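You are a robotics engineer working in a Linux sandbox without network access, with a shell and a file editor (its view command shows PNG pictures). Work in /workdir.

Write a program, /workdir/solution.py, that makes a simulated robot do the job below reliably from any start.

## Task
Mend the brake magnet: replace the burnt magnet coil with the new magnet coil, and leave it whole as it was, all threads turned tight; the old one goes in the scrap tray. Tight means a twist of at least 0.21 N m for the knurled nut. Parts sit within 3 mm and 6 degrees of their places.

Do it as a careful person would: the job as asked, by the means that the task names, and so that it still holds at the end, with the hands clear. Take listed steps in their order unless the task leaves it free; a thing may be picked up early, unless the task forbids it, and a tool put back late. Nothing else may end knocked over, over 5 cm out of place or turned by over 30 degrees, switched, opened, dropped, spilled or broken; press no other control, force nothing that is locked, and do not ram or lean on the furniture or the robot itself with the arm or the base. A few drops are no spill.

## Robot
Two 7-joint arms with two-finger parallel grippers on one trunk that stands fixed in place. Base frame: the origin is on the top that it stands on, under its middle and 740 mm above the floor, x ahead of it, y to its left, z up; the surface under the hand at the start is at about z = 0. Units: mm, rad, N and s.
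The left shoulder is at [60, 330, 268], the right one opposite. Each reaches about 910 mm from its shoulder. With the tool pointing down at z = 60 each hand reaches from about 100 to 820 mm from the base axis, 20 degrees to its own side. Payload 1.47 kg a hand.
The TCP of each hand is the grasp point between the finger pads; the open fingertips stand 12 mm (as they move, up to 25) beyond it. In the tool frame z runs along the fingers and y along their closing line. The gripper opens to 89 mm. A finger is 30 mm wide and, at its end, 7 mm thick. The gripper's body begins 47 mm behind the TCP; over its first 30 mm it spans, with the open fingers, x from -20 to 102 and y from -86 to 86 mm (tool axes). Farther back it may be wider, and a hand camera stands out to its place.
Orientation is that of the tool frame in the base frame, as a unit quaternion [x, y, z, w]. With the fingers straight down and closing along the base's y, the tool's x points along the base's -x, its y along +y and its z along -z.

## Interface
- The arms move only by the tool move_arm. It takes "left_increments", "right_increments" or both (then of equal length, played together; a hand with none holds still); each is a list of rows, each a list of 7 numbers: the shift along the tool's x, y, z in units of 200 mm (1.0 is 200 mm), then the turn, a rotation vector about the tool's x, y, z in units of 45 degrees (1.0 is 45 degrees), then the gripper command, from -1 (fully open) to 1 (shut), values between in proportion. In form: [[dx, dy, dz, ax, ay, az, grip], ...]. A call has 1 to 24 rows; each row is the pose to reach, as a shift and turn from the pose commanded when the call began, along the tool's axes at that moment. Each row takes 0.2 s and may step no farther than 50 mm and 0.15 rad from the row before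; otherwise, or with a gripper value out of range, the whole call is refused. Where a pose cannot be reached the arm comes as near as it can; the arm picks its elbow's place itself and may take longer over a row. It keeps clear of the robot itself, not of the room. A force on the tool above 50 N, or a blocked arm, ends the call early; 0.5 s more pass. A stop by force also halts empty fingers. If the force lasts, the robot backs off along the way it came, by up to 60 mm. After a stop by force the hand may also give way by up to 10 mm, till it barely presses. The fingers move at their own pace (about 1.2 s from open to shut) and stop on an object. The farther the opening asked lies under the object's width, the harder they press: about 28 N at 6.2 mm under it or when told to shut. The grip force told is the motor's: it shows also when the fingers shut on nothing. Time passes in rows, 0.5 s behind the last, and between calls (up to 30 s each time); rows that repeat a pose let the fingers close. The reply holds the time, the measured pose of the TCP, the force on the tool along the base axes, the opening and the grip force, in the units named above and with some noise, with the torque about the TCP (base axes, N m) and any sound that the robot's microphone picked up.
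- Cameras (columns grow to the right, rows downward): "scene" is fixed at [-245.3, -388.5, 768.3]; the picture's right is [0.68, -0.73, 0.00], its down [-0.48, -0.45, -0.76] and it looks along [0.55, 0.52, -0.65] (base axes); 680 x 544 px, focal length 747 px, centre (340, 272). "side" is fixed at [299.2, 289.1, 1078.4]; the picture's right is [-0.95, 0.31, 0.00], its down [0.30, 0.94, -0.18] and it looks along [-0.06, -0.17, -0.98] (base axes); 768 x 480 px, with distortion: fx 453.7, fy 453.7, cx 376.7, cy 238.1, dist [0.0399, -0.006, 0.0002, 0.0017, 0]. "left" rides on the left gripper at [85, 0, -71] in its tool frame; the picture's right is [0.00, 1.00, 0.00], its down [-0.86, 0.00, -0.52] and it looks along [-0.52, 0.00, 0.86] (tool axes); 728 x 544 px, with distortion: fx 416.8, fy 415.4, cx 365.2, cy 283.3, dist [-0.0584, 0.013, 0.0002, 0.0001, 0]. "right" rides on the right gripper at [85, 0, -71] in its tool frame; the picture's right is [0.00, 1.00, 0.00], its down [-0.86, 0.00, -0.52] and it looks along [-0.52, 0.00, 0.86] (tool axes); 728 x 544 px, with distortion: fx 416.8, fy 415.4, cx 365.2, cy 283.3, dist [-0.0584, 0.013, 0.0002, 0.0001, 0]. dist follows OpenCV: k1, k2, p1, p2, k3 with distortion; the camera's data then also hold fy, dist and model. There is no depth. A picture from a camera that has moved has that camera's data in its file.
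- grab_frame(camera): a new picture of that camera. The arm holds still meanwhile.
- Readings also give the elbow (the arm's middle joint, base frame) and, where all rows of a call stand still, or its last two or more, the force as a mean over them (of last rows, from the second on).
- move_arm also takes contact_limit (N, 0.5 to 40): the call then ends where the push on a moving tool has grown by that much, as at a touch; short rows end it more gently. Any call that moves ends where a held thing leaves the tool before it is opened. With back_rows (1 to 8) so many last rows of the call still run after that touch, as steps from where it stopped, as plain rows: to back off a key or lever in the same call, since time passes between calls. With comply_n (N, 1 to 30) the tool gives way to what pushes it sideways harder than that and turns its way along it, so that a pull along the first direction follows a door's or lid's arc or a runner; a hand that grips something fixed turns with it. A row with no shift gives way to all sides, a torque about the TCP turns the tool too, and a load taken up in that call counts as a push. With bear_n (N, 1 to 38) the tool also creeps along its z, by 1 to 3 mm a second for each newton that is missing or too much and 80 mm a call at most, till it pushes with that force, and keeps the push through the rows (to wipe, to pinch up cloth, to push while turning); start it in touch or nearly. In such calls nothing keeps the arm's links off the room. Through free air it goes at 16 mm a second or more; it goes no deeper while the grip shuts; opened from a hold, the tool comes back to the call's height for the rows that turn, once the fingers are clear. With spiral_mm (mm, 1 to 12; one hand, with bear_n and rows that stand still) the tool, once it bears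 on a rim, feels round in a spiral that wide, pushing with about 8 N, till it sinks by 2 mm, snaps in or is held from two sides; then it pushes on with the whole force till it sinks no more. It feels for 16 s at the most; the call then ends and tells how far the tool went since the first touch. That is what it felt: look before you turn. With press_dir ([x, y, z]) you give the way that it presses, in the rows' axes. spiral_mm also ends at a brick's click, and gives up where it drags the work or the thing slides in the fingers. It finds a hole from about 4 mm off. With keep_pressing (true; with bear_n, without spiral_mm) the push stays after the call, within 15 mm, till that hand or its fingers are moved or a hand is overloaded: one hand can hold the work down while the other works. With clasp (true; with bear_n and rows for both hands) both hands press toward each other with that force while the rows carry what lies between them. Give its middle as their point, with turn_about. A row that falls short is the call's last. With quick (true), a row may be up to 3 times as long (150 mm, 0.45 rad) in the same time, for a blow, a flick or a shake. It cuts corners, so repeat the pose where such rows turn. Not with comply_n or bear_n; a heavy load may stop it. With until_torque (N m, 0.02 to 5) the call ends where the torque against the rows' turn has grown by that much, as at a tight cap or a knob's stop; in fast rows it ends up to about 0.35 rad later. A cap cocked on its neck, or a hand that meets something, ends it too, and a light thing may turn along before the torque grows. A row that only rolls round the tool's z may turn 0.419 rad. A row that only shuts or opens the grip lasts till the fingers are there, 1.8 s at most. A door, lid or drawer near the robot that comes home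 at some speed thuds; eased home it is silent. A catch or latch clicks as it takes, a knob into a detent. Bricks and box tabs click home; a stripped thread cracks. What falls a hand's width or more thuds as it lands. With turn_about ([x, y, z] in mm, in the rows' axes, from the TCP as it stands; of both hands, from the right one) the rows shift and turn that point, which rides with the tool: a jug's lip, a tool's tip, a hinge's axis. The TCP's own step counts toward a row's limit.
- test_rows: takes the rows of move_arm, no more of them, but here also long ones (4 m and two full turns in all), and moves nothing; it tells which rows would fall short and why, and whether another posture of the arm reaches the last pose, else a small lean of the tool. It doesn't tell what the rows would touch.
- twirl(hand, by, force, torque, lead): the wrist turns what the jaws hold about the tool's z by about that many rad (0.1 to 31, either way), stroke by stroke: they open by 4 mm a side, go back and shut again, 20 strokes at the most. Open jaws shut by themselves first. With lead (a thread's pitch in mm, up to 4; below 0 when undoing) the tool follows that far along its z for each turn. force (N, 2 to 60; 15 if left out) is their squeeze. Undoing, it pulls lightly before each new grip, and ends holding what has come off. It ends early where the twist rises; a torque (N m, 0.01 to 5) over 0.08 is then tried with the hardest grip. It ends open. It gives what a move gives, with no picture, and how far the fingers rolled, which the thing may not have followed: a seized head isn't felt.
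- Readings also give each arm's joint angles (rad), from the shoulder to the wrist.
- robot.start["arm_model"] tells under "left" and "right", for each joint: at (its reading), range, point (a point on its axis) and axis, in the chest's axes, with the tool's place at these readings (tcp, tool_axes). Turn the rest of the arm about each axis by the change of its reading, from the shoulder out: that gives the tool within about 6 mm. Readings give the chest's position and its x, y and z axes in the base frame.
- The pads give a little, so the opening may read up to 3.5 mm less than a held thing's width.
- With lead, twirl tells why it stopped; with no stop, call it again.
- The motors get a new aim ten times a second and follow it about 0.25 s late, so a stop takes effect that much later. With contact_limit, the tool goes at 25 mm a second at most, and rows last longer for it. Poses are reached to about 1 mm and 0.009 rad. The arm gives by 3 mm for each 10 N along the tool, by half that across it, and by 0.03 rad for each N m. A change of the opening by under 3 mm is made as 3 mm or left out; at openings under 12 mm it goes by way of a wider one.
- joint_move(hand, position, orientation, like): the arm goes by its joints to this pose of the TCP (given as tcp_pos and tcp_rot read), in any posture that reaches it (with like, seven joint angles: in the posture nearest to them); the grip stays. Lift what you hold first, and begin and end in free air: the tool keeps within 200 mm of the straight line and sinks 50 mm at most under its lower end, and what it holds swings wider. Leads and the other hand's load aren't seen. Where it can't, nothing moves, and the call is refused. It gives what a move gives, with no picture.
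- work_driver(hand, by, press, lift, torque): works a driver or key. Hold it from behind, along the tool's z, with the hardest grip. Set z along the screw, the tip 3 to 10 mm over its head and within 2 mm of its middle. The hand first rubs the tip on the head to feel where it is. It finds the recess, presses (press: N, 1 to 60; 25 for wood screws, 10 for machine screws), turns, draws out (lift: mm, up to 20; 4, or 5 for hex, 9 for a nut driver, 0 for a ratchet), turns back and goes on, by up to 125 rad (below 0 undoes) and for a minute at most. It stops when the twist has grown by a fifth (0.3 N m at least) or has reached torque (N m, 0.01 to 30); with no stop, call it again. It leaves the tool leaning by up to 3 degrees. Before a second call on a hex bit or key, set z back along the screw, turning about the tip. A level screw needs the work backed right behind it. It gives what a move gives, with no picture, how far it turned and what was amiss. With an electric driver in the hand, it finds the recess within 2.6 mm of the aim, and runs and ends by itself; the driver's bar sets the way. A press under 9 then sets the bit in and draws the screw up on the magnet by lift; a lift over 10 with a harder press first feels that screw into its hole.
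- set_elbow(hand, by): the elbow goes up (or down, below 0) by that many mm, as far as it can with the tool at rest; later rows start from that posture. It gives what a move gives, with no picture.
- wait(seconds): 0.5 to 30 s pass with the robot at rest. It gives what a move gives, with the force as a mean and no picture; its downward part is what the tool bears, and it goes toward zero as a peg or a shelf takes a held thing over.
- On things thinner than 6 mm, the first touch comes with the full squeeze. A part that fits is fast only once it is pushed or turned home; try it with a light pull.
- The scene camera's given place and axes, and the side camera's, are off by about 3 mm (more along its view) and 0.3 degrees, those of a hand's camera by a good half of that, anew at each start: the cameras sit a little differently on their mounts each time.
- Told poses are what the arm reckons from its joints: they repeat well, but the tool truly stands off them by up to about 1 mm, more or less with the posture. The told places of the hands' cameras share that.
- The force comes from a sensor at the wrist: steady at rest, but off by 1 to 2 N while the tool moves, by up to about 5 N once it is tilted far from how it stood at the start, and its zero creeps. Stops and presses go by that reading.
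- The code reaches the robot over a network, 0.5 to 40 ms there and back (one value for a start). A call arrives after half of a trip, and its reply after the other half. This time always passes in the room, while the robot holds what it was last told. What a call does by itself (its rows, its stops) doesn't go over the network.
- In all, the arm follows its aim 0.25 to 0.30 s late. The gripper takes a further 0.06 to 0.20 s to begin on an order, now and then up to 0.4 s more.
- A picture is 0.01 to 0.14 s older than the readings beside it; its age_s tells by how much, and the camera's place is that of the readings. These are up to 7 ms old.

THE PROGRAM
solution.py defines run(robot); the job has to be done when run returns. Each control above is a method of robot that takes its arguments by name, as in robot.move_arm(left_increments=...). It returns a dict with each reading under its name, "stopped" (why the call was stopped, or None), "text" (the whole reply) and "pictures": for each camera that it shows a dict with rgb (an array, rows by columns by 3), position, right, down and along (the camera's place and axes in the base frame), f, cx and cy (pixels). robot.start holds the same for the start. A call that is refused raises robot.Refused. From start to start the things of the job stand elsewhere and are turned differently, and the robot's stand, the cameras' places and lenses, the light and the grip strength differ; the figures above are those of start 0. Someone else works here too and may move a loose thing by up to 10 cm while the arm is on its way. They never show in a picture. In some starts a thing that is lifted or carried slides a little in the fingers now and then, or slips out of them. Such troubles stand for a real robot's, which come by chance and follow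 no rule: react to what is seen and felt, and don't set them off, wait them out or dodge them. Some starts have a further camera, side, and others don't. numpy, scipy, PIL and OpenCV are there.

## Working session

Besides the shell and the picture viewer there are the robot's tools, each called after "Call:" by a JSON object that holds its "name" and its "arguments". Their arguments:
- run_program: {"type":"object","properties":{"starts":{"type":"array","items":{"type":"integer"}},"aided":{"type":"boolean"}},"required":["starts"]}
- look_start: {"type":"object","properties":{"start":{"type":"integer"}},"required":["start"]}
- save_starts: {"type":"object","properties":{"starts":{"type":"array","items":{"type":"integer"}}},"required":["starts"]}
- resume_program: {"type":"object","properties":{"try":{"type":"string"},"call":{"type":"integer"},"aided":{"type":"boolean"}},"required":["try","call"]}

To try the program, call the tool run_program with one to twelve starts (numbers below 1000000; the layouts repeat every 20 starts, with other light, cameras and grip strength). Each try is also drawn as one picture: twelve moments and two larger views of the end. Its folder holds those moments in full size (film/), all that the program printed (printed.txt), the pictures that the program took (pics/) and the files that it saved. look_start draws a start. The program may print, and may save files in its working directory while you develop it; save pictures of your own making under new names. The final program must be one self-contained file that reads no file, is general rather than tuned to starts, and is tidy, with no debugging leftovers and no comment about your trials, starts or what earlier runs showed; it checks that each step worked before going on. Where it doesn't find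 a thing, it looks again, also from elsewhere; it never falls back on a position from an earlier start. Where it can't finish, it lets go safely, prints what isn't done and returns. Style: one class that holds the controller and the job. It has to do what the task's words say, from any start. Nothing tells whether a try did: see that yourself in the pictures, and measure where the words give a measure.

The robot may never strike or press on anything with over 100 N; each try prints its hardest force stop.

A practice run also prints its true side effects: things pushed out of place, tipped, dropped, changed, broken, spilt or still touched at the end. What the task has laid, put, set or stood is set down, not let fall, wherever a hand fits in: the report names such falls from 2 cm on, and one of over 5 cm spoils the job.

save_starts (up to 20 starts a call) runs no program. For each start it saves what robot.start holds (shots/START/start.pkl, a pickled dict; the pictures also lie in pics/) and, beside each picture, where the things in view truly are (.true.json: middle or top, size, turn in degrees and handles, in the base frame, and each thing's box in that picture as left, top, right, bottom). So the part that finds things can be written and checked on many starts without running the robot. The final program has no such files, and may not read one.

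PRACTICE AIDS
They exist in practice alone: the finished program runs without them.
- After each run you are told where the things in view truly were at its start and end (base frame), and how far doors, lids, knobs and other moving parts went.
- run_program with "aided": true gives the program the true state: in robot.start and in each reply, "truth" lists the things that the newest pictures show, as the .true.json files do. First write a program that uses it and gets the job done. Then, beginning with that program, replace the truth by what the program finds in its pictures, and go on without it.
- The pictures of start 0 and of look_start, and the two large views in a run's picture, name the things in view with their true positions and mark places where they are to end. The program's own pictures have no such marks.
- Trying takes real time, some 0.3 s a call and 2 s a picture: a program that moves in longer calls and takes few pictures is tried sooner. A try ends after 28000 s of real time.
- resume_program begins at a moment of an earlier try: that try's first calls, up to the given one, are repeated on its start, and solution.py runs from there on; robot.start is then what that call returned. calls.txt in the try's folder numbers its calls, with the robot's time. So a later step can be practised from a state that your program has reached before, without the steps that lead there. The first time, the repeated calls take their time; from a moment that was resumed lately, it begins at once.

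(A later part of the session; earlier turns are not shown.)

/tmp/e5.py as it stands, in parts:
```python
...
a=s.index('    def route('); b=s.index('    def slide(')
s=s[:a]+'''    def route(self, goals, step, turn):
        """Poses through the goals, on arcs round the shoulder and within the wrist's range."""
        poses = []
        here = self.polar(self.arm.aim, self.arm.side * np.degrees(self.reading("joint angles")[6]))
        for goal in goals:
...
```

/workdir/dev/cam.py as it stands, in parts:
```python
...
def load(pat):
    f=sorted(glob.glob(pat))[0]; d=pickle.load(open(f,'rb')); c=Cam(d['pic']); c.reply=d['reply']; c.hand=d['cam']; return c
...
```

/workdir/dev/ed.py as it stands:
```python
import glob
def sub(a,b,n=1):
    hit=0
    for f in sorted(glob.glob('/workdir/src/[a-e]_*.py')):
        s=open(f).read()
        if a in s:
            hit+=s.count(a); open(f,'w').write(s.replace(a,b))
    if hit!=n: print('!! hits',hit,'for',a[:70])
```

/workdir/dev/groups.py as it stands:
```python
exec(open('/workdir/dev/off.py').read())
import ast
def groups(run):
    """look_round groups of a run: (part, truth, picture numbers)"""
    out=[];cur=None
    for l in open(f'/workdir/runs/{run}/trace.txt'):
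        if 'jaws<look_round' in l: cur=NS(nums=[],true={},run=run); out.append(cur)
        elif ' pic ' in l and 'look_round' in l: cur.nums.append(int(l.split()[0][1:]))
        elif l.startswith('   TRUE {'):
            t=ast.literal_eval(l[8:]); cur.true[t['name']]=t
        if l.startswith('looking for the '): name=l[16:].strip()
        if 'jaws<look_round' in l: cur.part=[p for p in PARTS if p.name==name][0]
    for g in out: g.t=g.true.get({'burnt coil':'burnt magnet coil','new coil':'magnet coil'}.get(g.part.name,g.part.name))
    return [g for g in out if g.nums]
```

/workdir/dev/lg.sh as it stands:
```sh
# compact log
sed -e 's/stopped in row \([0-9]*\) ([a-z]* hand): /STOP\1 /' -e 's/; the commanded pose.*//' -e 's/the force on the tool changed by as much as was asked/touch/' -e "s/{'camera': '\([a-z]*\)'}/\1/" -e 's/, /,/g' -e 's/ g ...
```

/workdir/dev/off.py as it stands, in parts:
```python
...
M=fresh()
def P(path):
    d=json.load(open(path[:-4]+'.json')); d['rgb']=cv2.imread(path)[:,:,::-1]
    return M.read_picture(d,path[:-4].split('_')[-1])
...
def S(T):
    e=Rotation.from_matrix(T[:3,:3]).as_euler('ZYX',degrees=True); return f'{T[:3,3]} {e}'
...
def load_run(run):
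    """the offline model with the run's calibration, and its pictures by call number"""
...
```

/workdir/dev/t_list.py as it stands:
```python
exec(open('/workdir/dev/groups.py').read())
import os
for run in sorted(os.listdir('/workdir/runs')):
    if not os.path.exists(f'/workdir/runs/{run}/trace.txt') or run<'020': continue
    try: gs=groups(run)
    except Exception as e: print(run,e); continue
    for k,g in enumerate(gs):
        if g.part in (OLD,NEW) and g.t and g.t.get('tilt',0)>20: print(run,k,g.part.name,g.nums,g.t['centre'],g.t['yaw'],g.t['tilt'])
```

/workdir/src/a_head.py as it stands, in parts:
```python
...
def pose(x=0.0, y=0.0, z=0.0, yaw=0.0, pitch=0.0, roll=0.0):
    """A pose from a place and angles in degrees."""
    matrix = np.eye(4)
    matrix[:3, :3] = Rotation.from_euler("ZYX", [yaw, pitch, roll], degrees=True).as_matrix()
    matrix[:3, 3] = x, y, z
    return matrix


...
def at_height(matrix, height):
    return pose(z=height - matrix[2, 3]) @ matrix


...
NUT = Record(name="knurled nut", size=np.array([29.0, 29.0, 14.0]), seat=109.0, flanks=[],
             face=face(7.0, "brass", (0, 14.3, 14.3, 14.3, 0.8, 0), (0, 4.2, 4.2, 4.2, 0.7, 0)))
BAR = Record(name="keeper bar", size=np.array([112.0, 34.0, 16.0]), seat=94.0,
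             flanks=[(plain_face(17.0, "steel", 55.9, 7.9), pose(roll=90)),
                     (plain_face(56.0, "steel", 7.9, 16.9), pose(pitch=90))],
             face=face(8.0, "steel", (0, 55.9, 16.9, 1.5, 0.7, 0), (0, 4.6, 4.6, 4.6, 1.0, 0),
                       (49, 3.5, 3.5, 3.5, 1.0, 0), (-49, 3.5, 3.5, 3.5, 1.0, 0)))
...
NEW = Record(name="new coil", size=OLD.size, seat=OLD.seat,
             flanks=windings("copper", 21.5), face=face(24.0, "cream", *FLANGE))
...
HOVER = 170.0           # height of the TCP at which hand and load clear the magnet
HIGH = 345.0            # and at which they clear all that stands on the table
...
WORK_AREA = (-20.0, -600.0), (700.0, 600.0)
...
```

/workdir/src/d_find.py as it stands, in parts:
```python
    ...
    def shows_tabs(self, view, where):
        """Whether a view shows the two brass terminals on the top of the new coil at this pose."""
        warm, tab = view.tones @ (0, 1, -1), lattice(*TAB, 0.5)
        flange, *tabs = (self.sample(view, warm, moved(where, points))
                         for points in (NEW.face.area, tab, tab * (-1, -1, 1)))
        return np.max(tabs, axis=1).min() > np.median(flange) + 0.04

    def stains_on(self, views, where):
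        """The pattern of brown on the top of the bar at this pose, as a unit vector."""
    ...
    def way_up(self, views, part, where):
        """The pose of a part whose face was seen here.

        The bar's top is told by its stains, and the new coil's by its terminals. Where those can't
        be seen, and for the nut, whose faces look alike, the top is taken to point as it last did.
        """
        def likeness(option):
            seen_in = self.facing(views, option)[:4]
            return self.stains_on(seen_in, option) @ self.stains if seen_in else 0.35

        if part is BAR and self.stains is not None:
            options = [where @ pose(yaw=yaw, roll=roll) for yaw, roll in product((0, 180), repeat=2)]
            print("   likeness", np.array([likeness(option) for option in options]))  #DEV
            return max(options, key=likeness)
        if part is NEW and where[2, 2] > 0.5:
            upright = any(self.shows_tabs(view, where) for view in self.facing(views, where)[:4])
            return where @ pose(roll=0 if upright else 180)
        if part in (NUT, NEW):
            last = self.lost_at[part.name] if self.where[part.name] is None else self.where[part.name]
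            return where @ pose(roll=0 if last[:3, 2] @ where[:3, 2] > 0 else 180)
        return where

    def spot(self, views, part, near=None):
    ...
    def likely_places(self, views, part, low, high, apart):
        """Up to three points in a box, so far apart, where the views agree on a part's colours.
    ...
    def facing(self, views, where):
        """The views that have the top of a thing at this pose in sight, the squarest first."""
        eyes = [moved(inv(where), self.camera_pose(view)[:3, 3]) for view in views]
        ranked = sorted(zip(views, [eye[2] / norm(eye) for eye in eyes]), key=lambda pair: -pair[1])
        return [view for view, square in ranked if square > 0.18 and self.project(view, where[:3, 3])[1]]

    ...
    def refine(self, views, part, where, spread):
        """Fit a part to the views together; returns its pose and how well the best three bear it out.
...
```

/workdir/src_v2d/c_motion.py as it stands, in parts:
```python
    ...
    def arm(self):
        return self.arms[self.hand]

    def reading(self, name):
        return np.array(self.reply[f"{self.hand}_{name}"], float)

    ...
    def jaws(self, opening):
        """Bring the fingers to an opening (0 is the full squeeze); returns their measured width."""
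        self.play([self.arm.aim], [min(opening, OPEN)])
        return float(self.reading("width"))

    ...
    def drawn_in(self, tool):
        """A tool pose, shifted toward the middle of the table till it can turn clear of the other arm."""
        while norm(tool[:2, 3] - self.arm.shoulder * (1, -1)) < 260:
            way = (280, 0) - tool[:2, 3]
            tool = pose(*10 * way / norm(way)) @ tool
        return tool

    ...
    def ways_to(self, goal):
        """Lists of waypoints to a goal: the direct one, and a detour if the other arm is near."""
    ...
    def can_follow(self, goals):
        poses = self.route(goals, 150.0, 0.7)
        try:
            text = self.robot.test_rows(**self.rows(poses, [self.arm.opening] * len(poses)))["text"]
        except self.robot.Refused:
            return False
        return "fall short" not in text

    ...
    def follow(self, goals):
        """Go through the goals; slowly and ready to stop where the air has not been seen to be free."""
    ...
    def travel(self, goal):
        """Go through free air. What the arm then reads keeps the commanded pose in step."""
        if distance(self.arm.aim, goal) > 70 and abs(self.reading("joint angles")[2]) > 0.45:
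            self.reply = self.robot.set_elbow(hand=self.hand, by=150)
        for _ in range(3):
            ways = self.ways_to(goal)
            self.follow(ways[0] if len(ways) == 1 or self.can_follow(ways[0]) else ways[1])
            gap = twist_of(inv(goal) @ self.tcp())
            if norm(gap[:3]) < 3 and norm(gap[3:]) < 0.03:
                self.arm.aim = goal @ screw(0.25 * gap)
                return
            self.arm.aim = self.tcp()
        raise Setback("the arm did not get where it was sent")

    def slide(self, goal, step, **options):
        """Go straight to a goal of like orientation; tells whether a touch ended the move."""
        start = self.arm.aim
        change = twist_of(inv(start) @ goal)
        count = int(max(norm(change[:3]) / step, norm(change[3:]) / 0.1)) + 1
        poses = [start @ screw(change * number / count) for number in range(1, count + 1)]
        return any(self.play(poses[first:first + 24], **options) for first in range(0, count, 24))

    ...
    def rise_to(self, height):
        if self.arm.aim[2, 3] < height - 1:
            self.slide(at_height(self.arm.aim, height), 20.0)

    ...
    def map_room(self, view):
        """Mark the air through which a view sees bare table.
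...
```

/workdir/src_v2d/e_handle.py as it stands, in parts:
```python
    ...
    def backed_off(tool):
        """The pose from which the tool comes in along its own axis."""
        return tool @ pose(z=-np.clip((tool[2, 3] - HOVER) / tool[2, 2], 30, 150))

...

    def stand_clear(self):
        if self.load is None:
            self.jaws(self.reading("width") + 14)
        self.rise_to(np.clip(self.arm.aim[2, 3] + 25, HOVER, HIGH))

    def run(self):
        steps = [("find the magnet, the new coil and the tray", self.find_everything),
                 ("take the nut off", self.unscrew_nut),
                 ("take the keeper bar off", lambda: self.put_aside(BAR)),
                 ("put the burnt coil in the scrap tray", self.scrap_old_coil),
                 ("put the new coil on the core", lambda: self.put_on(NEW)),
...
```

```bash
cd /workdir; sed -i 's/g.part in (OLD,NEW) and g.t and g.t.get(.tilt.,0)>20/g.part in (NUT,BAR) and g.t and 20<g.t.get("tilt",0)<160/' dev/t_list.py; python3 dev/t_list.py | head -70; cat dev/t_side.py | head -30
```

```text
030_start2 0 knurled nut [67, 70, 73, 76, 79, 82] [301.0, 4.0, 14.0] 0.0 90
030_start2 1 knurled nut [118, 122, 126, 130, 134, 137] [301.0, 4.0, 14.0] 0.0 90
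030_start2 2 knurled nut [141, 144, 147, 150, 153, 156] [301.0, 4.0, 14.0] 0.0 90
030_start2 3 knurled nut [160, 163, 168, 172, 175, 178] [301.0, 4.0, 14.0] 0.0 90
030_start2 4 knurled nut [182, 185, 188, 192, 196, 199] [301.0, 4.0, 14.0] 0.0 90
030_start2 5 knurled nut [203, 206, 209, 212, 216, 220] [301.0, 4.0, 14.0] 0.0 90
030_start2 6 knurled nut [259, 262, 267, 271, 274, 277] [301.0, 4.0, 14.0] 0.0 90
030_start2 7 knurled nut [281, 284, 287, 292, 296, 299] [301.0, 4.0, 14.0] 0.0 90
030_start2 8 knurled nut [303, 306, 309, 312, 315, 318] [301.0, 4.0, 14.0] 0.0 90
030_start2 9 knurled nut [322, 325, 328, 332, 336, 339] [301.0, 4.0, 14.0] 0.0 90
030_start2 10 knurled nut [348] [301.0, 4.0, 14.0] 0.0 90
031_start2 0 knurled nut [59, 63, 67, 71, 74, 77] [427.0, -456.0, 15.0] -70.0 90
031_start2 1 knurled nut [95, 99, 102, 105, 108, 111] [427.0, -456.0, 15.0] -70.0 90
031_start2 2 knurled nut [151, 154, 157, 160, 163, 166] [427.0, -456.0, 15.0] -70.0 90
032_start2 0 knurled nut [91, 94, 97, 100, 103, 106] [301.0, 29.0, 15.0] 0.0 90
034_start40 0 knurled nut [98, 102, 108, 112, 115, 118] [639.0, -39.0, 15.0] -4.0 90
034_start40 1 knurled nut [154, 157, 164, 167] [639.0, -39.0, 15.0] -4.0 90
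034_start40 2 knurled nut [172, 175, 178, 182, 187, 191] [639.0, -39.0, 15.0] -4.0 90
034_start40 3 knurled nut [195, 199, 204, 208, 211, 215] [639.0, -39.0, 15.0] -4.0 90
034_start40 4 knurled nut [253, 257, 263, 266] [639.0, -39.0, 15.0] -4.0 90
034_start45 6 keeper bar [466, 469, 472, 475, 478, 481] [355.0, 63.0, 17.0] -110.0 90
034_start45 7 keeper bar [523, 526] [355.0, 63.0, 17.0] -110.0 90
034_start45 8 keeper bar [536, 539, 542, 546, 549, 553] [355.0, 63.0, 17.0] -110.0 90
034_start45 9 keeper bar [567, 573, 585, 590, 594] [355.0, 63.0, 17.0] -110.0 90
034_start45 10 keeper bar [599, 602, 605, 608, 612, 616] [355.0, 63.0, 17.0] -110.0 90
034_start45 11 keeper bar [655, 658] [355.0, 63.0, 17.0] -110.0 90
034_start45 12 keeper bar [675, 678, 681, 684, 687, 691] [355.0, 63.0, 17.0] -110.0 90
034_start45 13 keeper bar [695, 701, 712, 716, 720] [355.0, 63.0, 17.0] -110.0 90
034_start45 14 keeper bar [729, 732, 735, 738, 741, 744] [355.0, 63.0, 17.0] -110.0 90
034_start45 15 keeper bar [776] [355.0, 63.0, 17.0] -110.0 90
034_start45 16 keeper bar [835, 838, 841, 844, 847, 850] [355.0, 63.0, 17.0] -110.0 90
035_start22 0 keeper bar [144, 147, 150, 153, 156, 159] [381.0, -130.0, 56.0] 90.0 90
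035_start22 1 keeper bar [278, 281, 284, 287, 291, 294] [558.0, -207.0, 54.0] 8.0 113
035_start22 2 keeper bar [307, 310, 313, 316, 319, 322] [558.0, -203.0, 54.0] 8.0 114
035_start22 3 keeper bar [337, 341, 344, 347, 350, 353] [558.0, -203.0, 54.0] 8.0 114
035_start22 4 keeper bar [391, 394, 397] [558.0, -203.0, 54.0] 8.0 114
035_start22 5 keeper bar [410, 414, 417, 420, 423, 426] [558.0, -203.0, 54.0] 8.0 114
035_start22 6 keeper bar [472, 476, 479, 482, 485, 489] [558.0, -203.0, 54.0] 8.0 114
035_start22 7 keeper bar [510, 514, 518, 521, 524, 527] [558.0, -203.0, 54.0] 8.0 114
035_start24 0 keeper bar [151, 154, 157, 162, 166] [280.0, 111.0, 56.0] 13.0 90
035_start24 2 keeper bar [232, 237, 243, 247, 250, 253] [289.0, 120.0, 56.0] 69.0 90
038_start22 1 keeper bar [178, 182, 185, 189, 192, 195] [380.0, -191.0, 56.0] -120.0 90
038_start22 3 keeper bar [261, 264, 268, 272, 276, 279] [381.0, -190.0, 56.0] 120.0 90
038_start31 0 keeper bar [180, 183, 186, 189, 192, 196] [310.0, -251.0, 56.0] -37.0 90
038_start31 2 keeper bar [264, 268, 271, 274, 277, 281] [316.0, -259.0, 56.0] 150.0 90
exec(open('/workdir/dev/groups.py').read())
idx=load_run('020_start0')
L=open(f'/workdir/runs/020_start0/trace.txt').read().split('\n')
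k=[i for i,l in enumerate(L) if l.startswith('   home keeper bar')]
n=int(L[k[-1]-1].split()[0][1:]) if ' pic ' in L[k[-1]-1] else int(L[k[-1]-2].split()[0][1:])
ref=M.stains_on([P(idx[n][0])],M.magnet@pose(z=94))
for run in sys.argv[1:]:
    idx=load_run(run); M.open_air[:]=True; M.stains=ref
    for g in [g for g in groups(run) if g.part is BAR and g.t][:8]:
        views=[P(idx[n][0]) for n in g.nums]
        near=np.array(g.t['centre'][:2])+np.array([25,-20]); M.lost_at[g.part.name]=pose()
        t=time.time(); q,w=M.make_out(views,g.part,near)
        print(run,g.part.name,len(views),g.t['centre'],g.t['yaw'],g.t['tilt'],'=>',None if w is None else S(w),round(q,2),f'{time.time()-t:.1f}s',flush=True)
```

```bash
cd /workdir; cat > /tmp/e2.py <<'EOF'
import sys; sys.path.insert(0,'/workdir/dev')
from ed import sub
sub('''        The bar's top is told by its stains, and the new coil's by its terminals. Where those can't
        be seen, and for the nut, whose faces look alike, the top is taken to point as it last did.
        """
        def likeness(option):
            seen_in = self.facing(views, option)[:4]
            return self.stains_on(seen_in, option) @ self.stains if seen_in else 0.35

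        if part is BAR and self.stains is not None:
            options = [where @ pose(yaw=yaw, roll=roll) for yaw, roll in product((0, 180), repeat=2)]
            print("   likeness", np.array([likeness(option) for option in options]))  #DEV
            return max(options, key=likeness)
        if part is NEW and where[2, 2] > 0.5:
            upright = any(self.shows_tabs(view, where) for view in self.facing(views, where)[:4])
            return where @ pose(roll=0 if upright else 180)
        if part in (NUT, NEW):
            last = self.lost_at[part.name] if self.where[part.name] is None else self.where[part.name]
            return where @ pose(roll=0 if last[:3, 2] @ where[:3, 2] > 0 else 180)
        return where
''','''        The bar's top is told by its stains, and the new coil's by its terminals. The nut's faces
        look alike, so its top is taken to point as it last did.
        """
        def likeness(option):
            seen_in = self.facing(views, option)[:4]
            if not seen_in:
                return 0.24 if part is NEW else 0.35
            if part is NEW:
                return np.mean([self.shows_tabs(view, option) for view in seen_in])
            return self.stains_on(seen_in, option) @ self.stains

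        if part is NEW or part is BAR and self.stains is not None:
            options = [where @ pose(yaw=yaw, roll=roll) for yaw, roll in product((0, 180), repeat=2)]
            print("   likeness", np.array([likeness(option) for option in options]))  #DEV
            return max(options, key=likeness)
        if part is NUT:
            last = self.lost_at[part.name] if self.where[part.name] is None else self.where[part.name]
            return where @ pose(roll=0 if last[:3, 2] @ where[:3, 2] > 0 else 180)
        return where
''',1)
sub('''    def stand_clear(self):
        if self.load is None:
            self.jaws(self.reading("width") + 14)
        self.rise_to(np.clip(self.arm.aim[2, 3] + 25, HOVER, HIGH))
''','''    def stand_clear(self):
        """Take the hand up: straight if the arm can, else backward or toward the middle of the table."""
        if self.load is None:
            self.jaws(self.reading("width") + 14)
        here = self.arm.aim
        if here[2, 3] < HIGH:
            up = at_height(here, np.clip(here[2, 3] + 25, HOVER, HIGH))
            goals = up, self.backed_off(here), self.drawn_in(up)
            self.slide(next((goal for goal in goals if self.can_follow([goal])), up), 20.0)
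''',1)
EOF
python3 /tmp/e2.py; cat > dev/t_s4.py <<'EOF'
exec(open('/workdir/dev/groups.py').read())
_p=print
def print(*a,**k):
    if 'likeness' in a[0]: _p(*a)
for run,c,y,lying,nums,sv in (('039_start46',(319,280,28.5),94,pose(roll=90),[268,280,284,287,290],[295,299,303,308,312,316,320,321,322]),('039_start49',(401,-158,27),-8,pose(pitch=90),[301,305,309,314,319,323],[329,334,339,344,348,351,355,356,357])):
    idx=load_run(run)
    for n in sorted(idx):
        if n<nums[0]: M.map_room(P(idx[n][0]))
    views=[P(idx[n][0]) for n in nums]
    for yy in (0,90):
        w,q=M.refine(views,NEW,pose(*c,y+yy)@lying,(8, 8, 8, 0.25, 0.25, 0.2)); _p(S(w),q)
        if q>0.1: _p(M.way_up(views,NEW,w)[:3,2])
    views=[P(idx[n][0]) for n in sv]
    _p(list(M.likely_places(views, NEW, (*WORK_AREA[0], 4), (*WORK_AREA[1], 40), 100)))
EOF
python3 dev/t_s4.py
```

```text
[319.04 279.25  29.  ] [93.99 -0.73 89.73] 0.620448595191495
   likeness [0. 1. 0. 1.]
[-1.   -0.07 -0.  ]
[318.13 280.29  29.62] [-177.34   -1.1    88.9 ] 0.0
[array([328., 276.,  22.]), array([  76., -510.,   22.]), array([ 436., -498.,   28.])]
[ 399.28 -156.84   27.9 ] [66.67 89.02 75.86] 0.0
[ 398.52 -157.09   28.44] [  5.43  88.62 -76.63] 0.0
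[array([ 400., -162.,   22.]), array([  40., -576.,   22.]), array([ 472., -534.,   22.])]
```

```bash
cd /workdir; cat > /tmp/e3.py <<'EOF'
import sys; sys.path.insert(0,'/workdir/dev')
from ed import sub
sub('''            if not seen_in:
                return 0.24 if part is NEW else 0.35
            if part is NEW:
                return np.mean([self.shows_tabs(view, option) for view in seen_in])
''','''            if not seen_in:
                return 0.35
            if part is NEW:
                return np.sqrt(np.mean([self.shows_tabs(view, option) for view in seen_in]))
''',1)
sub('''            ways = self.ways_to(goal)
            self.follow(''','''            ways = self.ways_to(goal)
            if self.load and len(ways[0]) > 1: print("   carry", self.load.part.name, self.arm.aim[:3, 3], ways[0][1][:3, 3])  #DEV
            self.follow(''',1)
EOF
python3 /tmp/e3.py; for r in runs/02[0-9]_* runs/03[3]_*; do grep -H -B1 'slipped out' $r/trace.txt | grep -v INJECT | grep -e 'left the tool' -e 'slipped' | sed -e 's/runs.//; s/.trace.txt//' | awk '/slipped/{print prev, $4,$5; next}{prev=$1" "$5" "$6" "$7" "$8" "$9}' ; done | head -70
```

```text
020_start0- slide<pick<fetch<bring_over_stud n11 p=[439.6, -30.5, 153.9] keeper bar
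020_start1- travel<set_down<park<put_aside n17 p=[325.7, 160.1, 236.2] keeper bar
020_start12- slide<pick<put_aside n5 p=[195.9, 149.5, 167.2] keeper bar
020_start12- slide<pick<put_aside n5 p=[195.4, 149.3, 170.5] keeper bar
020_start2- slide<pick<fetch<bring_over_stud n10 p=[270.8, 221.1, 108.8] new coil
026_start16- slide<lift<pick<fetch n11 p=[180.4, 277.6, 123.4] new coil
026_start16- slide<lift<pick<fetch n12 p=[369.5, -22.1, 152.6] keeper bar
027_start15- slide<lift<pick<fetch n12 p=[379.2, -39.2, 106.8] keeper bar
027_start15- slide<lift<pick<fetch n12 p=[369.3, -38.9, 76.9] keeper bar
027_start2- travel<set_down<park<put_aside n13 p=[248.3, 37.6, 246.4] knurled nut
027_start2- slide<lift<pick<fetch n11 p=[184.9, 196.2, 152.3] new coil
033_start33- travel<set_down<park<put_aside n10 p=[255.4, 134.8, 169.5] keeper bar
033_start33- slide<lift<pick<fetch n12 p=[360.0, -50.1, 77.4] knurled nut
```

```bash
cd /workdir; cat dev/mk.sh; sh dev/mk.sh dev/x_drop.py; python3 -c "import ast;ast.parse(open('solution.py').read())"
```

```text
cd /workdir
cat src/a_head.py src/b_vision.py src/c_motion.py src/d_find.py src/e_handle.py > src/all.py
if [ "$1" = final ]; then grep -v '#DEV' src/all.py > solution.py; else cat src/all.py dev/trace.py $1 > solution.py; fi
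python3 -c "import ast;ast.parse(open('solution.py').read())" && wc -l solution.py
1590 solution.py
```

Call:
{"name": "run_program", "arguments": {"starts": [41,46,49,52,54], "aided": true}}

```text
start 41: the program ran to its end; ended at 1641 s after 970 calls; force stops 0; side effects: none; picture: runs/040_start41/film.png
truly, at the start (base frame, mm): magnet coil middle [178.0, 240.0, 24.0], turned -163.0 degrees; keeper bar middle [245.0, 0.0, 94.0], turned -90.0 degrees; knurled nut middle [245.0, 0.0, 109.0], turned -90.0 degrees; burnt magnet coil middle [245.0, 0.0, 58.0], turned -90.0 degrees; scrap tray top [250.0, -250.0, 4.0], turned -90.0 degrees; leaflet middle [573.0, 201.0, 133.0], turned -106.0 degrees; scrap tray middle [250.0, -250.0, 15.0], turned -90.0 degrees; brake motor middle [598.0, -370.0, 82.0], turned -82.0 degrees
truly, at the end (base frame, mm): magnet coil middle [245.0, 0.0, 58.0], turned 90.0 degrees; keeper bar middle [245.0, 0.0, 94.0], turned -90.0 degrees; knurled nut middle [245.0, 0.0, 109.0], turned 108.0 degrees; burnt magnet coil middle [257.0, -258.0, 33.0], turned -92.0 degrees; scrap tray top [249.0, -255.0, 4.0], turned -92.0 degrees; scrap tray middle [249.0, -255.0, 15.0], turned -92.0 degrees
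INJECT keeper bar [ 25.61  53.88 278.  ]
trying again: the keeper bar slipped out of the fingers
MOVED leaflet ([573.0, 201.0, 133.0], -106.0, 0) ([589.0, 202.0, 133.0], -102.0, 0) by call 119
INJECT burnt coil [  29.88 -101.79  185.  ]
trying again: the burnt coil slipped out of the fingers
MOVED scrap tray ([250.0, -250.0, 15.0], -90.0, 0) ([249.0, -255.0, 15.0], -92.0, 0) by call 183
trying again: the new coil was missed
INJECT new coil [  3.51  18.1  174.5 ]
trying again: the new coil slipped out of the fingers
INJECT new coil [ 23.09  -9.22 174.37]
trying again: the new coil slipped out of the fingers
trying again: the keeper bar is not where it was
trying again: the keeper bar is not where it was
trying again: the keeper bar is not where it was
trying again: the keeper bar slipped out of the fingers
MOVED leaflet ([589.0, 202.0, 133.0], -102.0, 0) ([484.0, 360.0, 133.0], -106.0, 0) by call 676
trying again: the keeper bar slipped out of the fingers
MOVED leaflet ([484.0, 360.0, 133.0], -106.0, 0) ([495.0, 356.0, 141.0], -106.0, 5) by call 745
MOVED leaflet ([495.0, 356.0, 141.0], -106.0, 5) ([484.0, 359.0, 133.0], -106.0, 0) by call 748
MOVED leaflet ([484.0, 359.0, 133.0], -106.0, 0) ([494.0, 351.0, 133.0], -102.0, 0) by call 848
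the nut took a twist of 0.29 N m

start 46: the program ran to its end; ended at 1477 s after 1113 calls; force stops 0; side effects: brake coil was dropped, not set down; brake burnt was dropped, not set down; brake keeper was dropped, not set down; picture: runs/040_start46/film.png
truly, at the start (base frame, mm): magnet coil middle [189.0, 278.0, 24.0], turned -72.0 degrees; keeper bar middle [245.0, 100.0, 94.0], turned -90.0 degrees; knurled nut middle [245.0, 100.0, 109.0], turned -90.0 degrees; burnt magnet coil middle [245.0, 100.0, 58.0], turned -90.0 degrees; scrap tray top [250.0, -150.0, 4.0], turned -90.0 degrees; leaflet middle [548.0, 178.0, 133.0], turned -94.0 degrees; scrap tray middle [250.0, -150.0, 15.0], turned -90.0 degrees; brake motor middle [598.0, -270.0, 82.0], turned -82.0 degrees
truly, at the end (base frame, mm): magnet coil middle [246.0, 100.0, 58.0], turned 90.0 degrees; keeper bar middle [245.0, 100.0, 94.0], turned -90.0 degrees; knurled nut middle [245.0, 100.0, 109.0], turned 102.0 degrees; burnt magnet coil middle [243.0, -150.0, 28.0], turned -90.0 degrees; scrap tray top [250.0, -150.0, 4.0], turned -90.0 degrees; scrap tray middle [250.0, -150.0, 15.0], turned -90.0 degrees; leaflet middle [583.0, 183.0, 133.0], turned -88.0 degrees
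INJECT keeper bar [ 26.29  29.36 320.39]
trying again: the keeper bar slipped out of the fingers
MOVED leaflet ([548.0, 178.0, 133.0], -94.0, 0) ([583.0, 183.0, 133.0], -88.0, 0) by call 126
INJECT burnt coil [ 14.51 -52.99 178.18]
trying again: the burnt coil slipped out of the fingers
trying again: the new coil was missed
INJECT new coil [ 22.96  84.13 172.  ]
trying again: the new coil slipped out of the fingers
INJECT new coil [ 44.58 -35.74 246.  ]
trying again: the new coil slipped out of the fingers
the nut took a twist of 0.32 N m

start 49: the program ran to its end; ended at 1314 s after 700 calls; force stops 0; side effects: brake keeper was dropped, not set down; brake coil was dropped, not set down; picture: runs/040_start49/film.png
truly, at the start (base frame, mm): magnet coil middle [391.0, 114.0, 24.0], turned 79.0 degrees; keeper bar middle [245.0, 100.0, 94.0], turned -90.0 degrees; knurled nut middle [245.0, 100.0, 109.0], turned -90.0 degrees; burnt magnet coil middle [245.0, 100.0, 58.0], turned -90.0 degrees; scrap tray top [250.0, -150.0, 4.0], turned -90.0 degrees; brake motor middle [598.0, -270.0, 82.0], turned -82.0 degrees; leaflet middle [609.0, 169.0, 133.0], turned -77.0 degrees; scrap tray middle [250.0, -150.0, 15.0], turned -90.0 degrees
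truly, at the end (base frame, mm): magnet coil middle [244.0, 99.0, 58.0], turned -90.0 degrees; keeper bar middle [245.0, 100.0, 94.0], turned -90.0 degrees; knurled nut middle [245.0, 100.0, 109.0], turned 110.0 degrees; burnt magnet coil middle [253.0, -176.0, 33.0], turned -2.0 degrees; scrap tray top [246.0, -176.0, 4.0], turned -92.0 degrees; scrap tray middle [246.0, -176.0, 15.0], turned -92.0 degrees; leaflet middle [609.0, 169.0, 133.0], turned -77.0 degrees
INJECT keeper bar [ 30.03  41.21 246.  ]
trying again: the keeper bar slipped out of the fingers
INJECT burnt coil [ 14.57 -53.22 178.18]
trying again: the burnt coil slipped out of the fingers
MOVED scrap tray ([250.0, -150.0, 15.0], -90.0, 0) ([246.0, -176.0, 15.0], -92.0, 0) by call 209
INJECT new coil [ 50.19  56.94 172.5 ]
trying again: the new coil slipped out of the fingers
INJECT new coil [ 33.73  10.17 173.75]
trying again: the new coil slipped out of the fingers
the nut took a twist of 0.29 N m

start 52: the program ran to its end; ended at 735 s after 497 calls; force stops 0; side effects: brake keeper was dropped, not set down; brake burnt was dropped, not set down; brake coil was dropped, not set down; picture: runs/040_start52/film.png
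truly, at the start (base frame, mm): magnet coil middle [266.0, 342.0, 24.0], turned 102.0 degrees; keeper bar middle [195.0, 150.0, 94.0], turned -90.0 degrees; knurled nut middle [195.0, 150.0, 109.0], turned -90.0 degrees; burnt magnet coil middle [195.0, 150.0, 58.0], turned -90.0 degrees; scrap tray top [200.0, -100.0, 4.0], turned -90.0 degrees; leaflet middle [533.0, 319.0, 133.0], turned -87.0 degrees; scrap tray middle [200.0, -100.0, 15.0], turned -90.0 degrees; brake motor middle [548.0, -220.0, 82.0], turned -82.0 degrees
truly, at the end (base frame, mm): magnet coil middle [195.0, 150.0, 58.0], turned 90.0 degrees; keeper bar middle [195.0, 150.0, 94.0], turned -90.0 degrees; knurled nut middle [195.0, 150.0, 109.0], turned 109.0 degrees; burnt magnet coil middle [204.0, -117.0, 28.0], turned 2.0 degrees; scrap tray top [198.0, -118.0, 4.0], turned -88.0 degrees; scrap tray middle [198.0, -118.0, 15.0], turned -88.0 degrees; leaflet middle [533.0, 319.0, 133.0], turned -87.0 degrees
INJECT keeper bar [ 72.63 -36.2  169.99]
trying again: the keeper bar slipped out of the fingers
INJECT burnt coil [ 15.43 -84.45 183.49]
trying again: the burnt coil slipped out of the fingers
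MOVED scrap tray ([200.0, -100.0, 15.0], -90.0, 0) ([198.0, -118.0, 15.0], -88.0, 0) by call 167
INJECT new coil [ 18.82  19.76 173.99]
trying again: the new coil slipped out of the fingers
INJECT new coil [ 80.53  53.79 169.99]
trying again: the new coil slipped out of the fingers
the nut took a twist of 0.31 N m

start 54: the program ran to its end; ended at 1014 s after 581 calls; force stops 0; side effects: none; picture: runs/040_start54/film.png
truly, at the start (base frame, mm): magnet coil middle [348.0, 69.0, 24.0], turned -1.0 degrees; keeper bar middle [245.0, -50.0, 94.0], turned -90.0 degrees; knurled nut middle [245.0, -50.0, 109.0], turned -90.0 degrees; burnt magnet coil middle [245.0, -50.0, 58.0], turned -90.0 degrees; scrap tray top [250.0, -300.0, 4.0], turned -90.0 degrees; leaflet middle [558.0, 125.0, 133.0], turned -76.0 degrees; scrap tray middle [250.0, -300.0, 15.0], turned -90.0 degrees; brake motor middle [598.0, -420.0, 82.0], turned -82.0 degrees; end shield middle [325.0, -530.0, 12.0], turned 4.0 degrees
truly, at the end (base frame, mm): magnet coil middle [245.0, -50.0, 58.0], turned -90.0 degrees; keeper bar middle [245.0, -50.0, 94.0], turned -90.0 degrees; knurled nut middle [245.0, -50.0, 109.0], turned 143.0 degrees; burnt magnet coil middle [256.0, -300.0, 28.0], turned 90.0 degrees; scrap tray top [250.0, -300.0, 4.0], turned -90.0 degrees; scrap tray middle [250.0, -300.0, 15.0], turned -90.0 degrees; leaflet middle [558.0, 125.0, 133.0], turned -76.0 degrees
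INJECT keeper bar [ -4.89  98.53 170.01]
trying again: the keeper bar slipped out of the fingers
trying again: the keeper bar slipped out of the fingers
INJECT burnt coil [ 28.91 -77.31 181.26]
trying again: the burnt coil slipped out of the fingers
INJECT new coil [ 67.17  80.13 171.68]
trying again: the new coil slipped out of the fingers
INJECT new coil [ 27.48  64.89 173.35]
trying again: the new coil slipped out of the fingers
trying again: the new coil slipped out of the fingers
trying again: the new coil slipped out of the fingers
the nut took a twist of 0.29 N m
```

```bash
cd /workdir; sh dev/lg.sh runs/040_start41 200 | grep -v -e ' test ' -e candidate -e level -e holed -e look_from -e 'TRUE {' | awk '/done: put the new coil/{f=1} f' | head -120
```

```text
done: put the new coil on the core
   grip right [-0.   -0.   19.06  0.    3.14  0.  ] 34.0 True 17.12445396975799
  .521 930s r jaws<approach<pick<fetch n1 p=[244.6,-0.7,170.0] yaw=89.8 t=0 F=[0.4,-0.2,0.0] Tz=-0.01 w=47.5 q3=0.1
  .522 935s r travel<approach<pick<fetch n20 p=[376.8,70.6,316.7] yaw=-31.6 t=0 F=[0.5,-0.2,-0.1] Tz=-0.01 w=47.5 q3=0.1
  .523 937s r travel<approach<pick<fetch n9 p=[461.9,94.9,316.6] yaw=259.9 t=0 F=[0.3,-0.2,0.1] Tz=-0.01 w=47.5 q3=-0.1
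  .524 940s r slide<travel<approach<pick n13 p=[462.2,94.9,280.0] yaw=260.1 t=0 F=[0.4,-0.2,0.2] Tz=-0.01 w=47.5 q3=-0.1
  .525 943s r slide<travel<approach<pick n13 p=[462.3,95.2,243.6] yaw=260.1 t=0 F=[0.6,-0.1,0.4] Tz=-0.01 w=47.5 q3=-0.1
  .526 946s r slide<travel<approach<pick n13 p=[462.3,95.0,207.0] yaw=260.1 t=0 F=[0.4,-0.3,0.1] Tz=-0.01 w=47.5 q3=-0.1
  .527 950s r slide<travel<approach<pick n13 p=[461.9,95.4,170.4] yaw=260.0 t=0 F=[0.4,-0.1,0.2] Tz=-0.01 w=47.5 q3=-0.1
  .528 pic right picture<approach<pick<fetch
trying again: the keeper bar is not where it was
  .529 951s r jaws<stand_clear n1 p=[461.9,95.4,170.7] yaw=260.0 t=0 F=[0.4,-0.3,0.2] Tz=-0.01 w=61.7 q3=-0.1
  .531 952s r slide<stand_clear n2 p=[461.5,95.1,195.3] yaw=260.0 t=0 F=[0.4,-0.2,0.0] Tz=-0.02 w=61.7 q3=-0.1
looking for the keeper bar
  .532 954s r jaws<look_round<search<locate n1 p=[461.6,95.1,195.3] yaw=260.0 t=0 F=[0.5,-0.3,0.0] Tz=-0.02 w=88.8 q3=-0.1
   likeness [0.45 0.35 0.3  0.35]
  .554 1008s r jaws<survey<search<locate n1 p=[395.3,74.8,229.9] yaw=196.4 t=0 F=[0.4,-0.3,-0.1] Tz=-0.02 w=88.8 q3=0.2
  .556 1010s r travel<survey<search<locate n5 p=[250.1,-0.5,343.9] yaw=189.9 t=0 F=[0.4,-0.2,-0.2] Tz=-0.02 w=88.8 q3=0.2
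  .557 pic right picture<survey<search<locate
  .560 1011s r travel<survey<search<locate n5 p=[239.9,190.4,345.1] yaw=211.9 t=0 F=[0.4,-0.2,0.1] Tz=-0.02 w=88.8 q3=0.4
  .561 pic right picture<survey<search<locate
  .564 1015s r travel<survey<search<locate n16 p=[269.7,199.9,345.3] yaw=90.0 t=0 F=[0.4,-0.3,-0.1] Tz=-0.02 w=88.8 q3=0.2
  .565 pic right picture<survey<search<locate
  .568 1018s r travel<survey<search<locate n11 p=[350.0,189.7,344.6] yaw=10.3 t=0 F=[0.4,-0.4,0.0] Tz=-0.02 w=88.8 q3=-0.1
  .569 pic right picture<survey<search<locate
  .571 1020s r travel<survey<search<locate n7 p=[259.8,130.3,344.4] yaw=-40.1 t=0 F=[0.5,-0.3,-0.1] Tz=-0.02 w=88.8 q3=-0.1
  .572 pic right picture<survey<search<locate
  .574 1022s r travel<survey<search<locate n7 p=[380.4,-80.4,345.1] yaw=0.1 t=0 F=[0.4,-0.5,0.0] Tz=-0.01 w=88.8 q3=-0.4
  .575 pic right picture<survey<search<locate
  .577 1025s r travel<survey<search<locate n12 p=[269.8,-109.8,345.3] yaw=90.2 t=0 F=[0.5,-0.5,0.1] Tz=-0.02 w=88.8 q3=-0.4
  .578 pic right picture<survey<search<locate
  .579 pic scene picture<survey<search<locate
  .580 pic side picture<survey<search<locate
   likeness [0.86 0.35 0.44 0.35]
   found [461.85  94.94   8.  ] [-0.  0.  1.] 1.0
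   grip right [ 0.    0.   19.06  3.14  0.    0.  ] 34.0 True 13.090810855612327
  .582 1048s r jaws<approach<pick<fetch n1 p=[270.1,-110.0,345.2] yaw=90.0 t=0 F=[0.5,-0.2,-0.1] Tz=-0.02 w=48.5 q3=-0.4
  .583 1050s r travel<approach<pick<fetch n8 p=[462.5,95.1,271.8] yaw=79.9 t=0 F=[0.3,-0.3,-0.4] Tz=-0.02 w=48.5 q3=-0.6
  .584 1053s r slide<travel<approach<pick n12 p=[462.3,95.3,238.0] yaw=79.9 t=0 F=[0.4,-0.3,0.0] Tz=-0.01 w=48.5 q3=-0.6
  .585 1056s r slide<travel<approach<pick n12 p=[461.6,95.7,203.8] yaw=79.9 t=0 F=[0.3,-0.3,0.0] Tz=-0.02 w=48.5 q3=-0.6
  .586 1059s r slide<travel<approach<pick n12 p=[462.3,95.0,170.1] yaw=79.9 t=0 F=[0.2,-0.3,0.0] Tz=-0.01 w=48.5 q3=-0.6
  .587 pic right picture<approach<pick<fetch
trying again: the keeper bar is not where it was
  .588 1061s r jaws<stand_clear n1 p=[462.4,95.1,170.1] yaw=79.9 t=0 F=[0.3,-0.4,0.0] Tz=-0.01 w=62.4 q3=-0.6
  .590 1062s r slide<stand_clear n2 p=[462.2,95.2,195.3] yaw=79.9 t=0 F=[0.4,-0.3,-0.1] Tz=-0.02 w=62.4 q3=-0.6
looking for the keeper bar
  .591 1063s r jaws<look_round<search<locate n1 p=[462.2,95.2,195.2] yaw=79.9 t=0 F=[0.4,-0.3,-0.2] Tz=-0.02 w=88.8 q3=-0.6
   likeness [0.32 0.35 0.21 0.35]
   found [460.96  97.75   8.  ] [-0. -0. -1.] 0.32111214736627436
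   grip right [-13.78   0.   -23.86   0.81  -0.     3.03] 34.0 False 40.24643785274229
  .614 1120s r jaws<approach<pick<fetch n1 p=[457.5,75.4,300.2] yaw=256.6 t=0 F=[0.3,-0.2,-0.2] Tz=-0.01 w=47.5 q3=-1.0
  .615 1121s r travel<approach<pick<fetch n0 p=[457.3,75.5,300.0] yaw=256.6 t=0 F=[0.3,-0.3,0.0] Tz=-0.02 w=47.5 q3=-0.4 right hand out of reach,approached as far as the arm can: row 1
  .616 1124s r travel<approach<pick<fetch n10 p=[444.0,9.7,161.6] yaw=259.1 t=30 F=[0.3,-0.2,-0.1] Tz=0.01 w=47.5 q3=-0.4
  .617 pic right picture<approach<pick<fetch
trying again: the keeper bar is not where it was
  .618 1126s r jaws<stand_clear n1 p=[443.9,9.9,162.0] yaw=259.1 t=30 F=[0.2,-0.2,-0.1] Tz=0.01 w=61.7 q3=-0.4
  .620 1127s r slide<stand_clear n2 p=[443.3,10.0,186.2] yaw=259.1 t=30 F=[0.3,-0.2,-0.4] Tz=0.01 w=61.7 q3=-0.4
looking for the keeper bar
  .621 1128s r jaws<look_round<search<locate n1 p=[443.3,10.0,186.2] yaw=259.1 t=30 F=[0.3,-0.3,-0.3] Tz=0.01 w=88.8 q3=-0.4
   likeness [0.46 0.35 0.28 0.35]
   likeness [0.41 0.35 0.73 0.35]
   found [461.11 101.49  21.79] [-0.86  0.04  0.51] 0.4313541726860253
   grip right [-19.8  -19.8    0.    -1.48   0.61  -0.61] 16.0 False 27.229607329134602
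  .644 1180s r jaws<approach<pick<fetch n1 p=[394.0,77.5,229.9] yaw=196.8 t=0 F=[0.1,-0.2,-0.2] Tz=-0.02 w=30.4 q3=0.4
  .645 1184s r travel<approach<pick<fetch n20 p=[483.8,-7.0,321.0] yaw=113.1 t=43 F=[0.1,-0.4,-0.4] Tz=-0.04 w=30.4 q3=0.2
  .646 1186s r travel<approach<pick<fetch n7 p=[510.5,-41.5,279.4] yaw=88.0 t=58 F=[0.1,-0.5,-0.5] Tz=-0.02 w=30.4 q3=0.1
  .647 1190s r slide<travel<approach<pick n14 p=[510.8,-40.8,238.8] yaw=87.4 t=58 F=[0.2,-0.4,-0.4] Tz=0.0 w=30.4 q3=0.1
  .648 1193s r slide<travel<approach<pick n14 p=[510.4,-41.0,197.6] yaw=87.4 t=58 F=[0.0,-0.5,-0.3] Tz=-0.03 w=30.4 q3=0.1
  .649 1196s r slide<travel<approach<pick n14 p=[510.5,-41.1,156.6] yaw=87.4 t=58 F=[0.2,-0.4,-0.4] Tz=0.0 w=30.4 q3=0.1
  .650 1200s r slide<travel<approach<pick n14 p=[510.8,-41.4,115.2] yaw=87.4 t=58 F=[0.2,-0.4,-0.4] Tz=0.0 w=30.4 q3=0.1
  .651 1206s r slide<pick<fetch<bring_over_stud n24 p=[469.6,74.5,40.1] yaw=87.6 t=58 F=[0.6,-2.0,0.3] Tz=-0.1 w=30.4 q3=0.2
  .652 1207s r slide<pick<fetch<bring_over_stud n1 p=[468.5,79.5,37.0] yaw=87.5 t=58 F=[0.7,-2.0,0.0] Tz=-0.08 w=30.4 q3=0.2
  .653 1212s r jaws<pick<fetch<bring_over_stud n1 p=[468.0,80.0,37.1] yaw=87.4 t=58 F=[-2.1,0.8,0.6] Tz=-0.18 w=19.1 q3=0.2
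  .655 1216s r slide<lift<pick<fetch n12 p=[468.9,79.7,168.8] yaw=87.0 t=57 F=[0.4,-0.5,-7.0] Tz=-0.04 w=19.1 q3=0.2
   carry keeper bar [468.93  79.04 170.  ] [330.56 167.07 320.5 ]
  .663 1219s r slide<travel<set_down<park n11 p=[468.5,79.6,199.1] yaw=86.8 t=57 F=[0.4,-0.5,-7.3] Tz=-0.04 w=19.1 q3=0.2
  .664 1221s r slide<travel<set_down<park n11 p=[468.9,80.1,229.0] yaw=87.0 t=57 F=[0.1,-0.9,-6.9] Tz=-0.06 w=19.1 q3=0.2
  .665 1224s r slide<travel<set_down<park n11 p=[469.0,79.1,258.9] yaw=87.0 t=57 F=[0.3,-0.5,-7.0] Tz=-0.04 w=19.1 q3=0.2
  .666 1227s r slide<travel<set_down<park n11 p=[468.3,79.7,289.3] yaw=86.9 t=57 F=[0.4,-0.2,-7.3] Tz=-0.03 w=19.1 q3=0.2
  .667 1231s r travel<set_down<park<fetch n20 p=[337.6,164.2,319.4] yaw=6.1 t=56 F=[1.3,0.5,-5.5] Tz=-0.08 w=20.5 q3=0.4
  .668 1234s r travel<set_down<park<fetch n9 p=[330.6,167.9,104.5] yaw=0.2 t=57 F=[0.0,-0.2,-0.5] Tz=-0.01 w=0.0 q3=0.4
trying again: the keeper bar slipped out of the fingers
  .669 1235s r jaws<stand_clear n1 p=[329.7,167.3,104.4] yaw=0.2 t=57 F=[0.1,-0.2,-0.5] Tz=0.01 w=13.9 q3=0.4
  .671 1236s r slide<stand_clear n4 p=[329.9,166.8,170.3] yaw=0.4 t=57 F=[0.2,-0.2,-0.5] Tz=0.01 w=13.9 q3=0.5
looking for the keeper bar
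  .672 1238s r jaws<look_round<search<locate n1 p=[330.2,166.7,170.1] yaw=0.2 t=57 F=[0.1,-0.2,-0.6] Tz=0.0 w=88.8 q3=0.5
MOVED leaflet ([589.0,202.0,133.0],-102.0,0) ([484.0,360.0,133.0],-106.0,0) by call 676
   likeness [-0.28  0.35 -0.11  0.35]
   found [285.04 236.13   7.99] [-0.  0. -1.] 0.8220296837887018
   grip right [-13.78   0.   -23.86   0.81  -0.     3.03] 34.0 False 30.56291370989386
  .699 1268s r jaws<approach<pick<fetch n1 p=[270.8,153.1,230.2] yaw=212.8 t=0 F=[0.2,-0.1,-0.2] Tz=-0.01 w=47.5 q3=0.7
  .700 1269s r travel<approach<pick<fetch n0 p=[270.8,153.1,230.2] yaw=212.8 t=0 F=[0.2,0.0,-0.2] Tz=-0.01 w=47.5 q3=0.7 right hand out of reach,approached as far as the arm can: row 1
  .702 1271s r travel<approach<pick<fetch n8 p=[229.5,166.6,161.6] yaw=231.9 t=30 F=[0.2,0.4,-0.2] Tz=-0.02 w=47.9 q3=0.7
  .703 pic right picture<approach<pick<fetch
   likeness [-0.14  0.35  0.04  0.35]
  .704 1272s r travel<approach<pick<fetch n1 p=[230.6,165.7,161.4] yaw=232.4 t=30 F=[0.3,0.1,-0.2] Tz=-0.01 w=47.5 q3=0.7
  .705 1279s r slide<pick<fetch<bring_over_stud n24 p=[274.9,223.1,37.3] yaw=232.3 t=30 F=[0.2,-0.1,-0.1] Tz=0.0 w=47.5 q3=0.4
  .706 1280s r slide<pick<fetch<bring_over_stud n1 p=[276.5,224.9,31.4] yaw=232.4 t=30 F=[0.1,0.0,-0.2] Tz=-0.01 w=47.5 q3=0.3
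  .707 1281s r jaws<pick<fetch<bring_over_stud n1 p=[276.6,225.6,32.0] yaw=232.5 t=30 F=[-1.3,1.5,0.2] Tz=0.06 w=34.0 q3=0.3
  .709 1284s r slide<lift<pick<fetch n12 p=[277.0,225.2,170.0] yaw=232.4 t=30 F=[0.2,0.0,-4.6] Tz=-0.01 w=34.0 q3=0.7
  .715 1285s r travel<set_down<park<fetch n0 p=[276.9,225.2,169.8] yaw=232.4 t=30 F=[0.3,-0.1,-4.5] Tz=0.0 w=34.0 q3=0.0 right hand out of reach,approached as far as the arm can: row 1
   carry keeper bar [276.86 225.28 170.  ] [292.   209.22 170.  ]
  .717 1290s r travel<set_down<park<fetch n20 p=[288.4,214.4,170.4] yaw=152.1 t=34 F=[0.4,-0.2,-0.4] Tz=-0.01 w=1.3 q3=0.1 heard: thud STOP20 the held thing left the tool
trying again: the keeper bar slipped out of the fingers
  .718 1291s r jaws<stand_clear n1 p=[288.4,214.4,170.4] yaw=152.1 t=34 F=[0.3,-0.3,-0.3] Tz=-0.01 w=14.9 q3=0.1
  .720 1292s r slide<stand_clear n2 p=[288.8,214.4,195.4] yaw=152.1 t=34 F=[0.2,-0.3,-0.5] Tz=-0.02 w=14.9 q3=0.1
looking for the keeper bar
  .721 1294s r jaws<look_round<search<locate n1 p=[288.4,214.2,195.2] yaw=152.1 t=34 F=[0.3,-0.3,-0.4] Tz=-0.03 w=88.8 q3=0.1
MOVED leaflet ([484.0,360.0,133.0],-106.0,0) ([495.0,356.0,141.0],-106.0,5) by call 745
MOVED leaflet ([495.0,356.0,141.0],-106.0,5) ([484.0,359.0,133.0],-106.0,0) by call 748
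   likeness [-0.01  0.35 -0.21  0.35]
   found [222.33 249.76   7.99] [-0.  0. -1.] 0.796805956157505
   grip right [-13.78   0.   -23.86   0.81  -0.     3.03] 34.0 False 30.21718315299533
  .752 1320s r jaws<approach<pick<fetch n1 p=[285.3,152.2,229.9] yaw=-80.9 t=0 F=[0.2,-0.1,-0.1] Tz=-0.02 w=47.5 q3=-0.4
  .753 1324s r travel<approach<pick<fetch n13 p=[301.1,208.4,161.8] yaw=-27.9 t=30 F=[0.3,-0.3,-0.1] Tz=-0.03 w=47.5 q3=-0.2
  .754 pic right picture<approach<pick<fetch
   likeness [-0.24  0.35 -0.4   0.35]
  .755 1325s r travel<approach<pick<fetch n1 p=[299.7,208.6,161.8] yaw=-27.4 t=30 F=[0.2,-0.4,-0.1] Tz=-0.03 w=47.5 q3=-0.2
  .756 1331s r slide<pick<fetch<bring_over_stud n24 p=[237.7,240.4,41.6] yaw=-27.4 t=30 F=[0.3,-0.4,-0.1] Tz=-0.02 w=47.5 q3=-0.2
  .757 1332s r slide<pick<fetch<bring_over_stud n2 p=[232.9,243.7,31.8] yaw=-27.4 t=30 F=[0.2,-0.4,-0.1] Tz=-0.02 w=47.5 q3=-0.2
```

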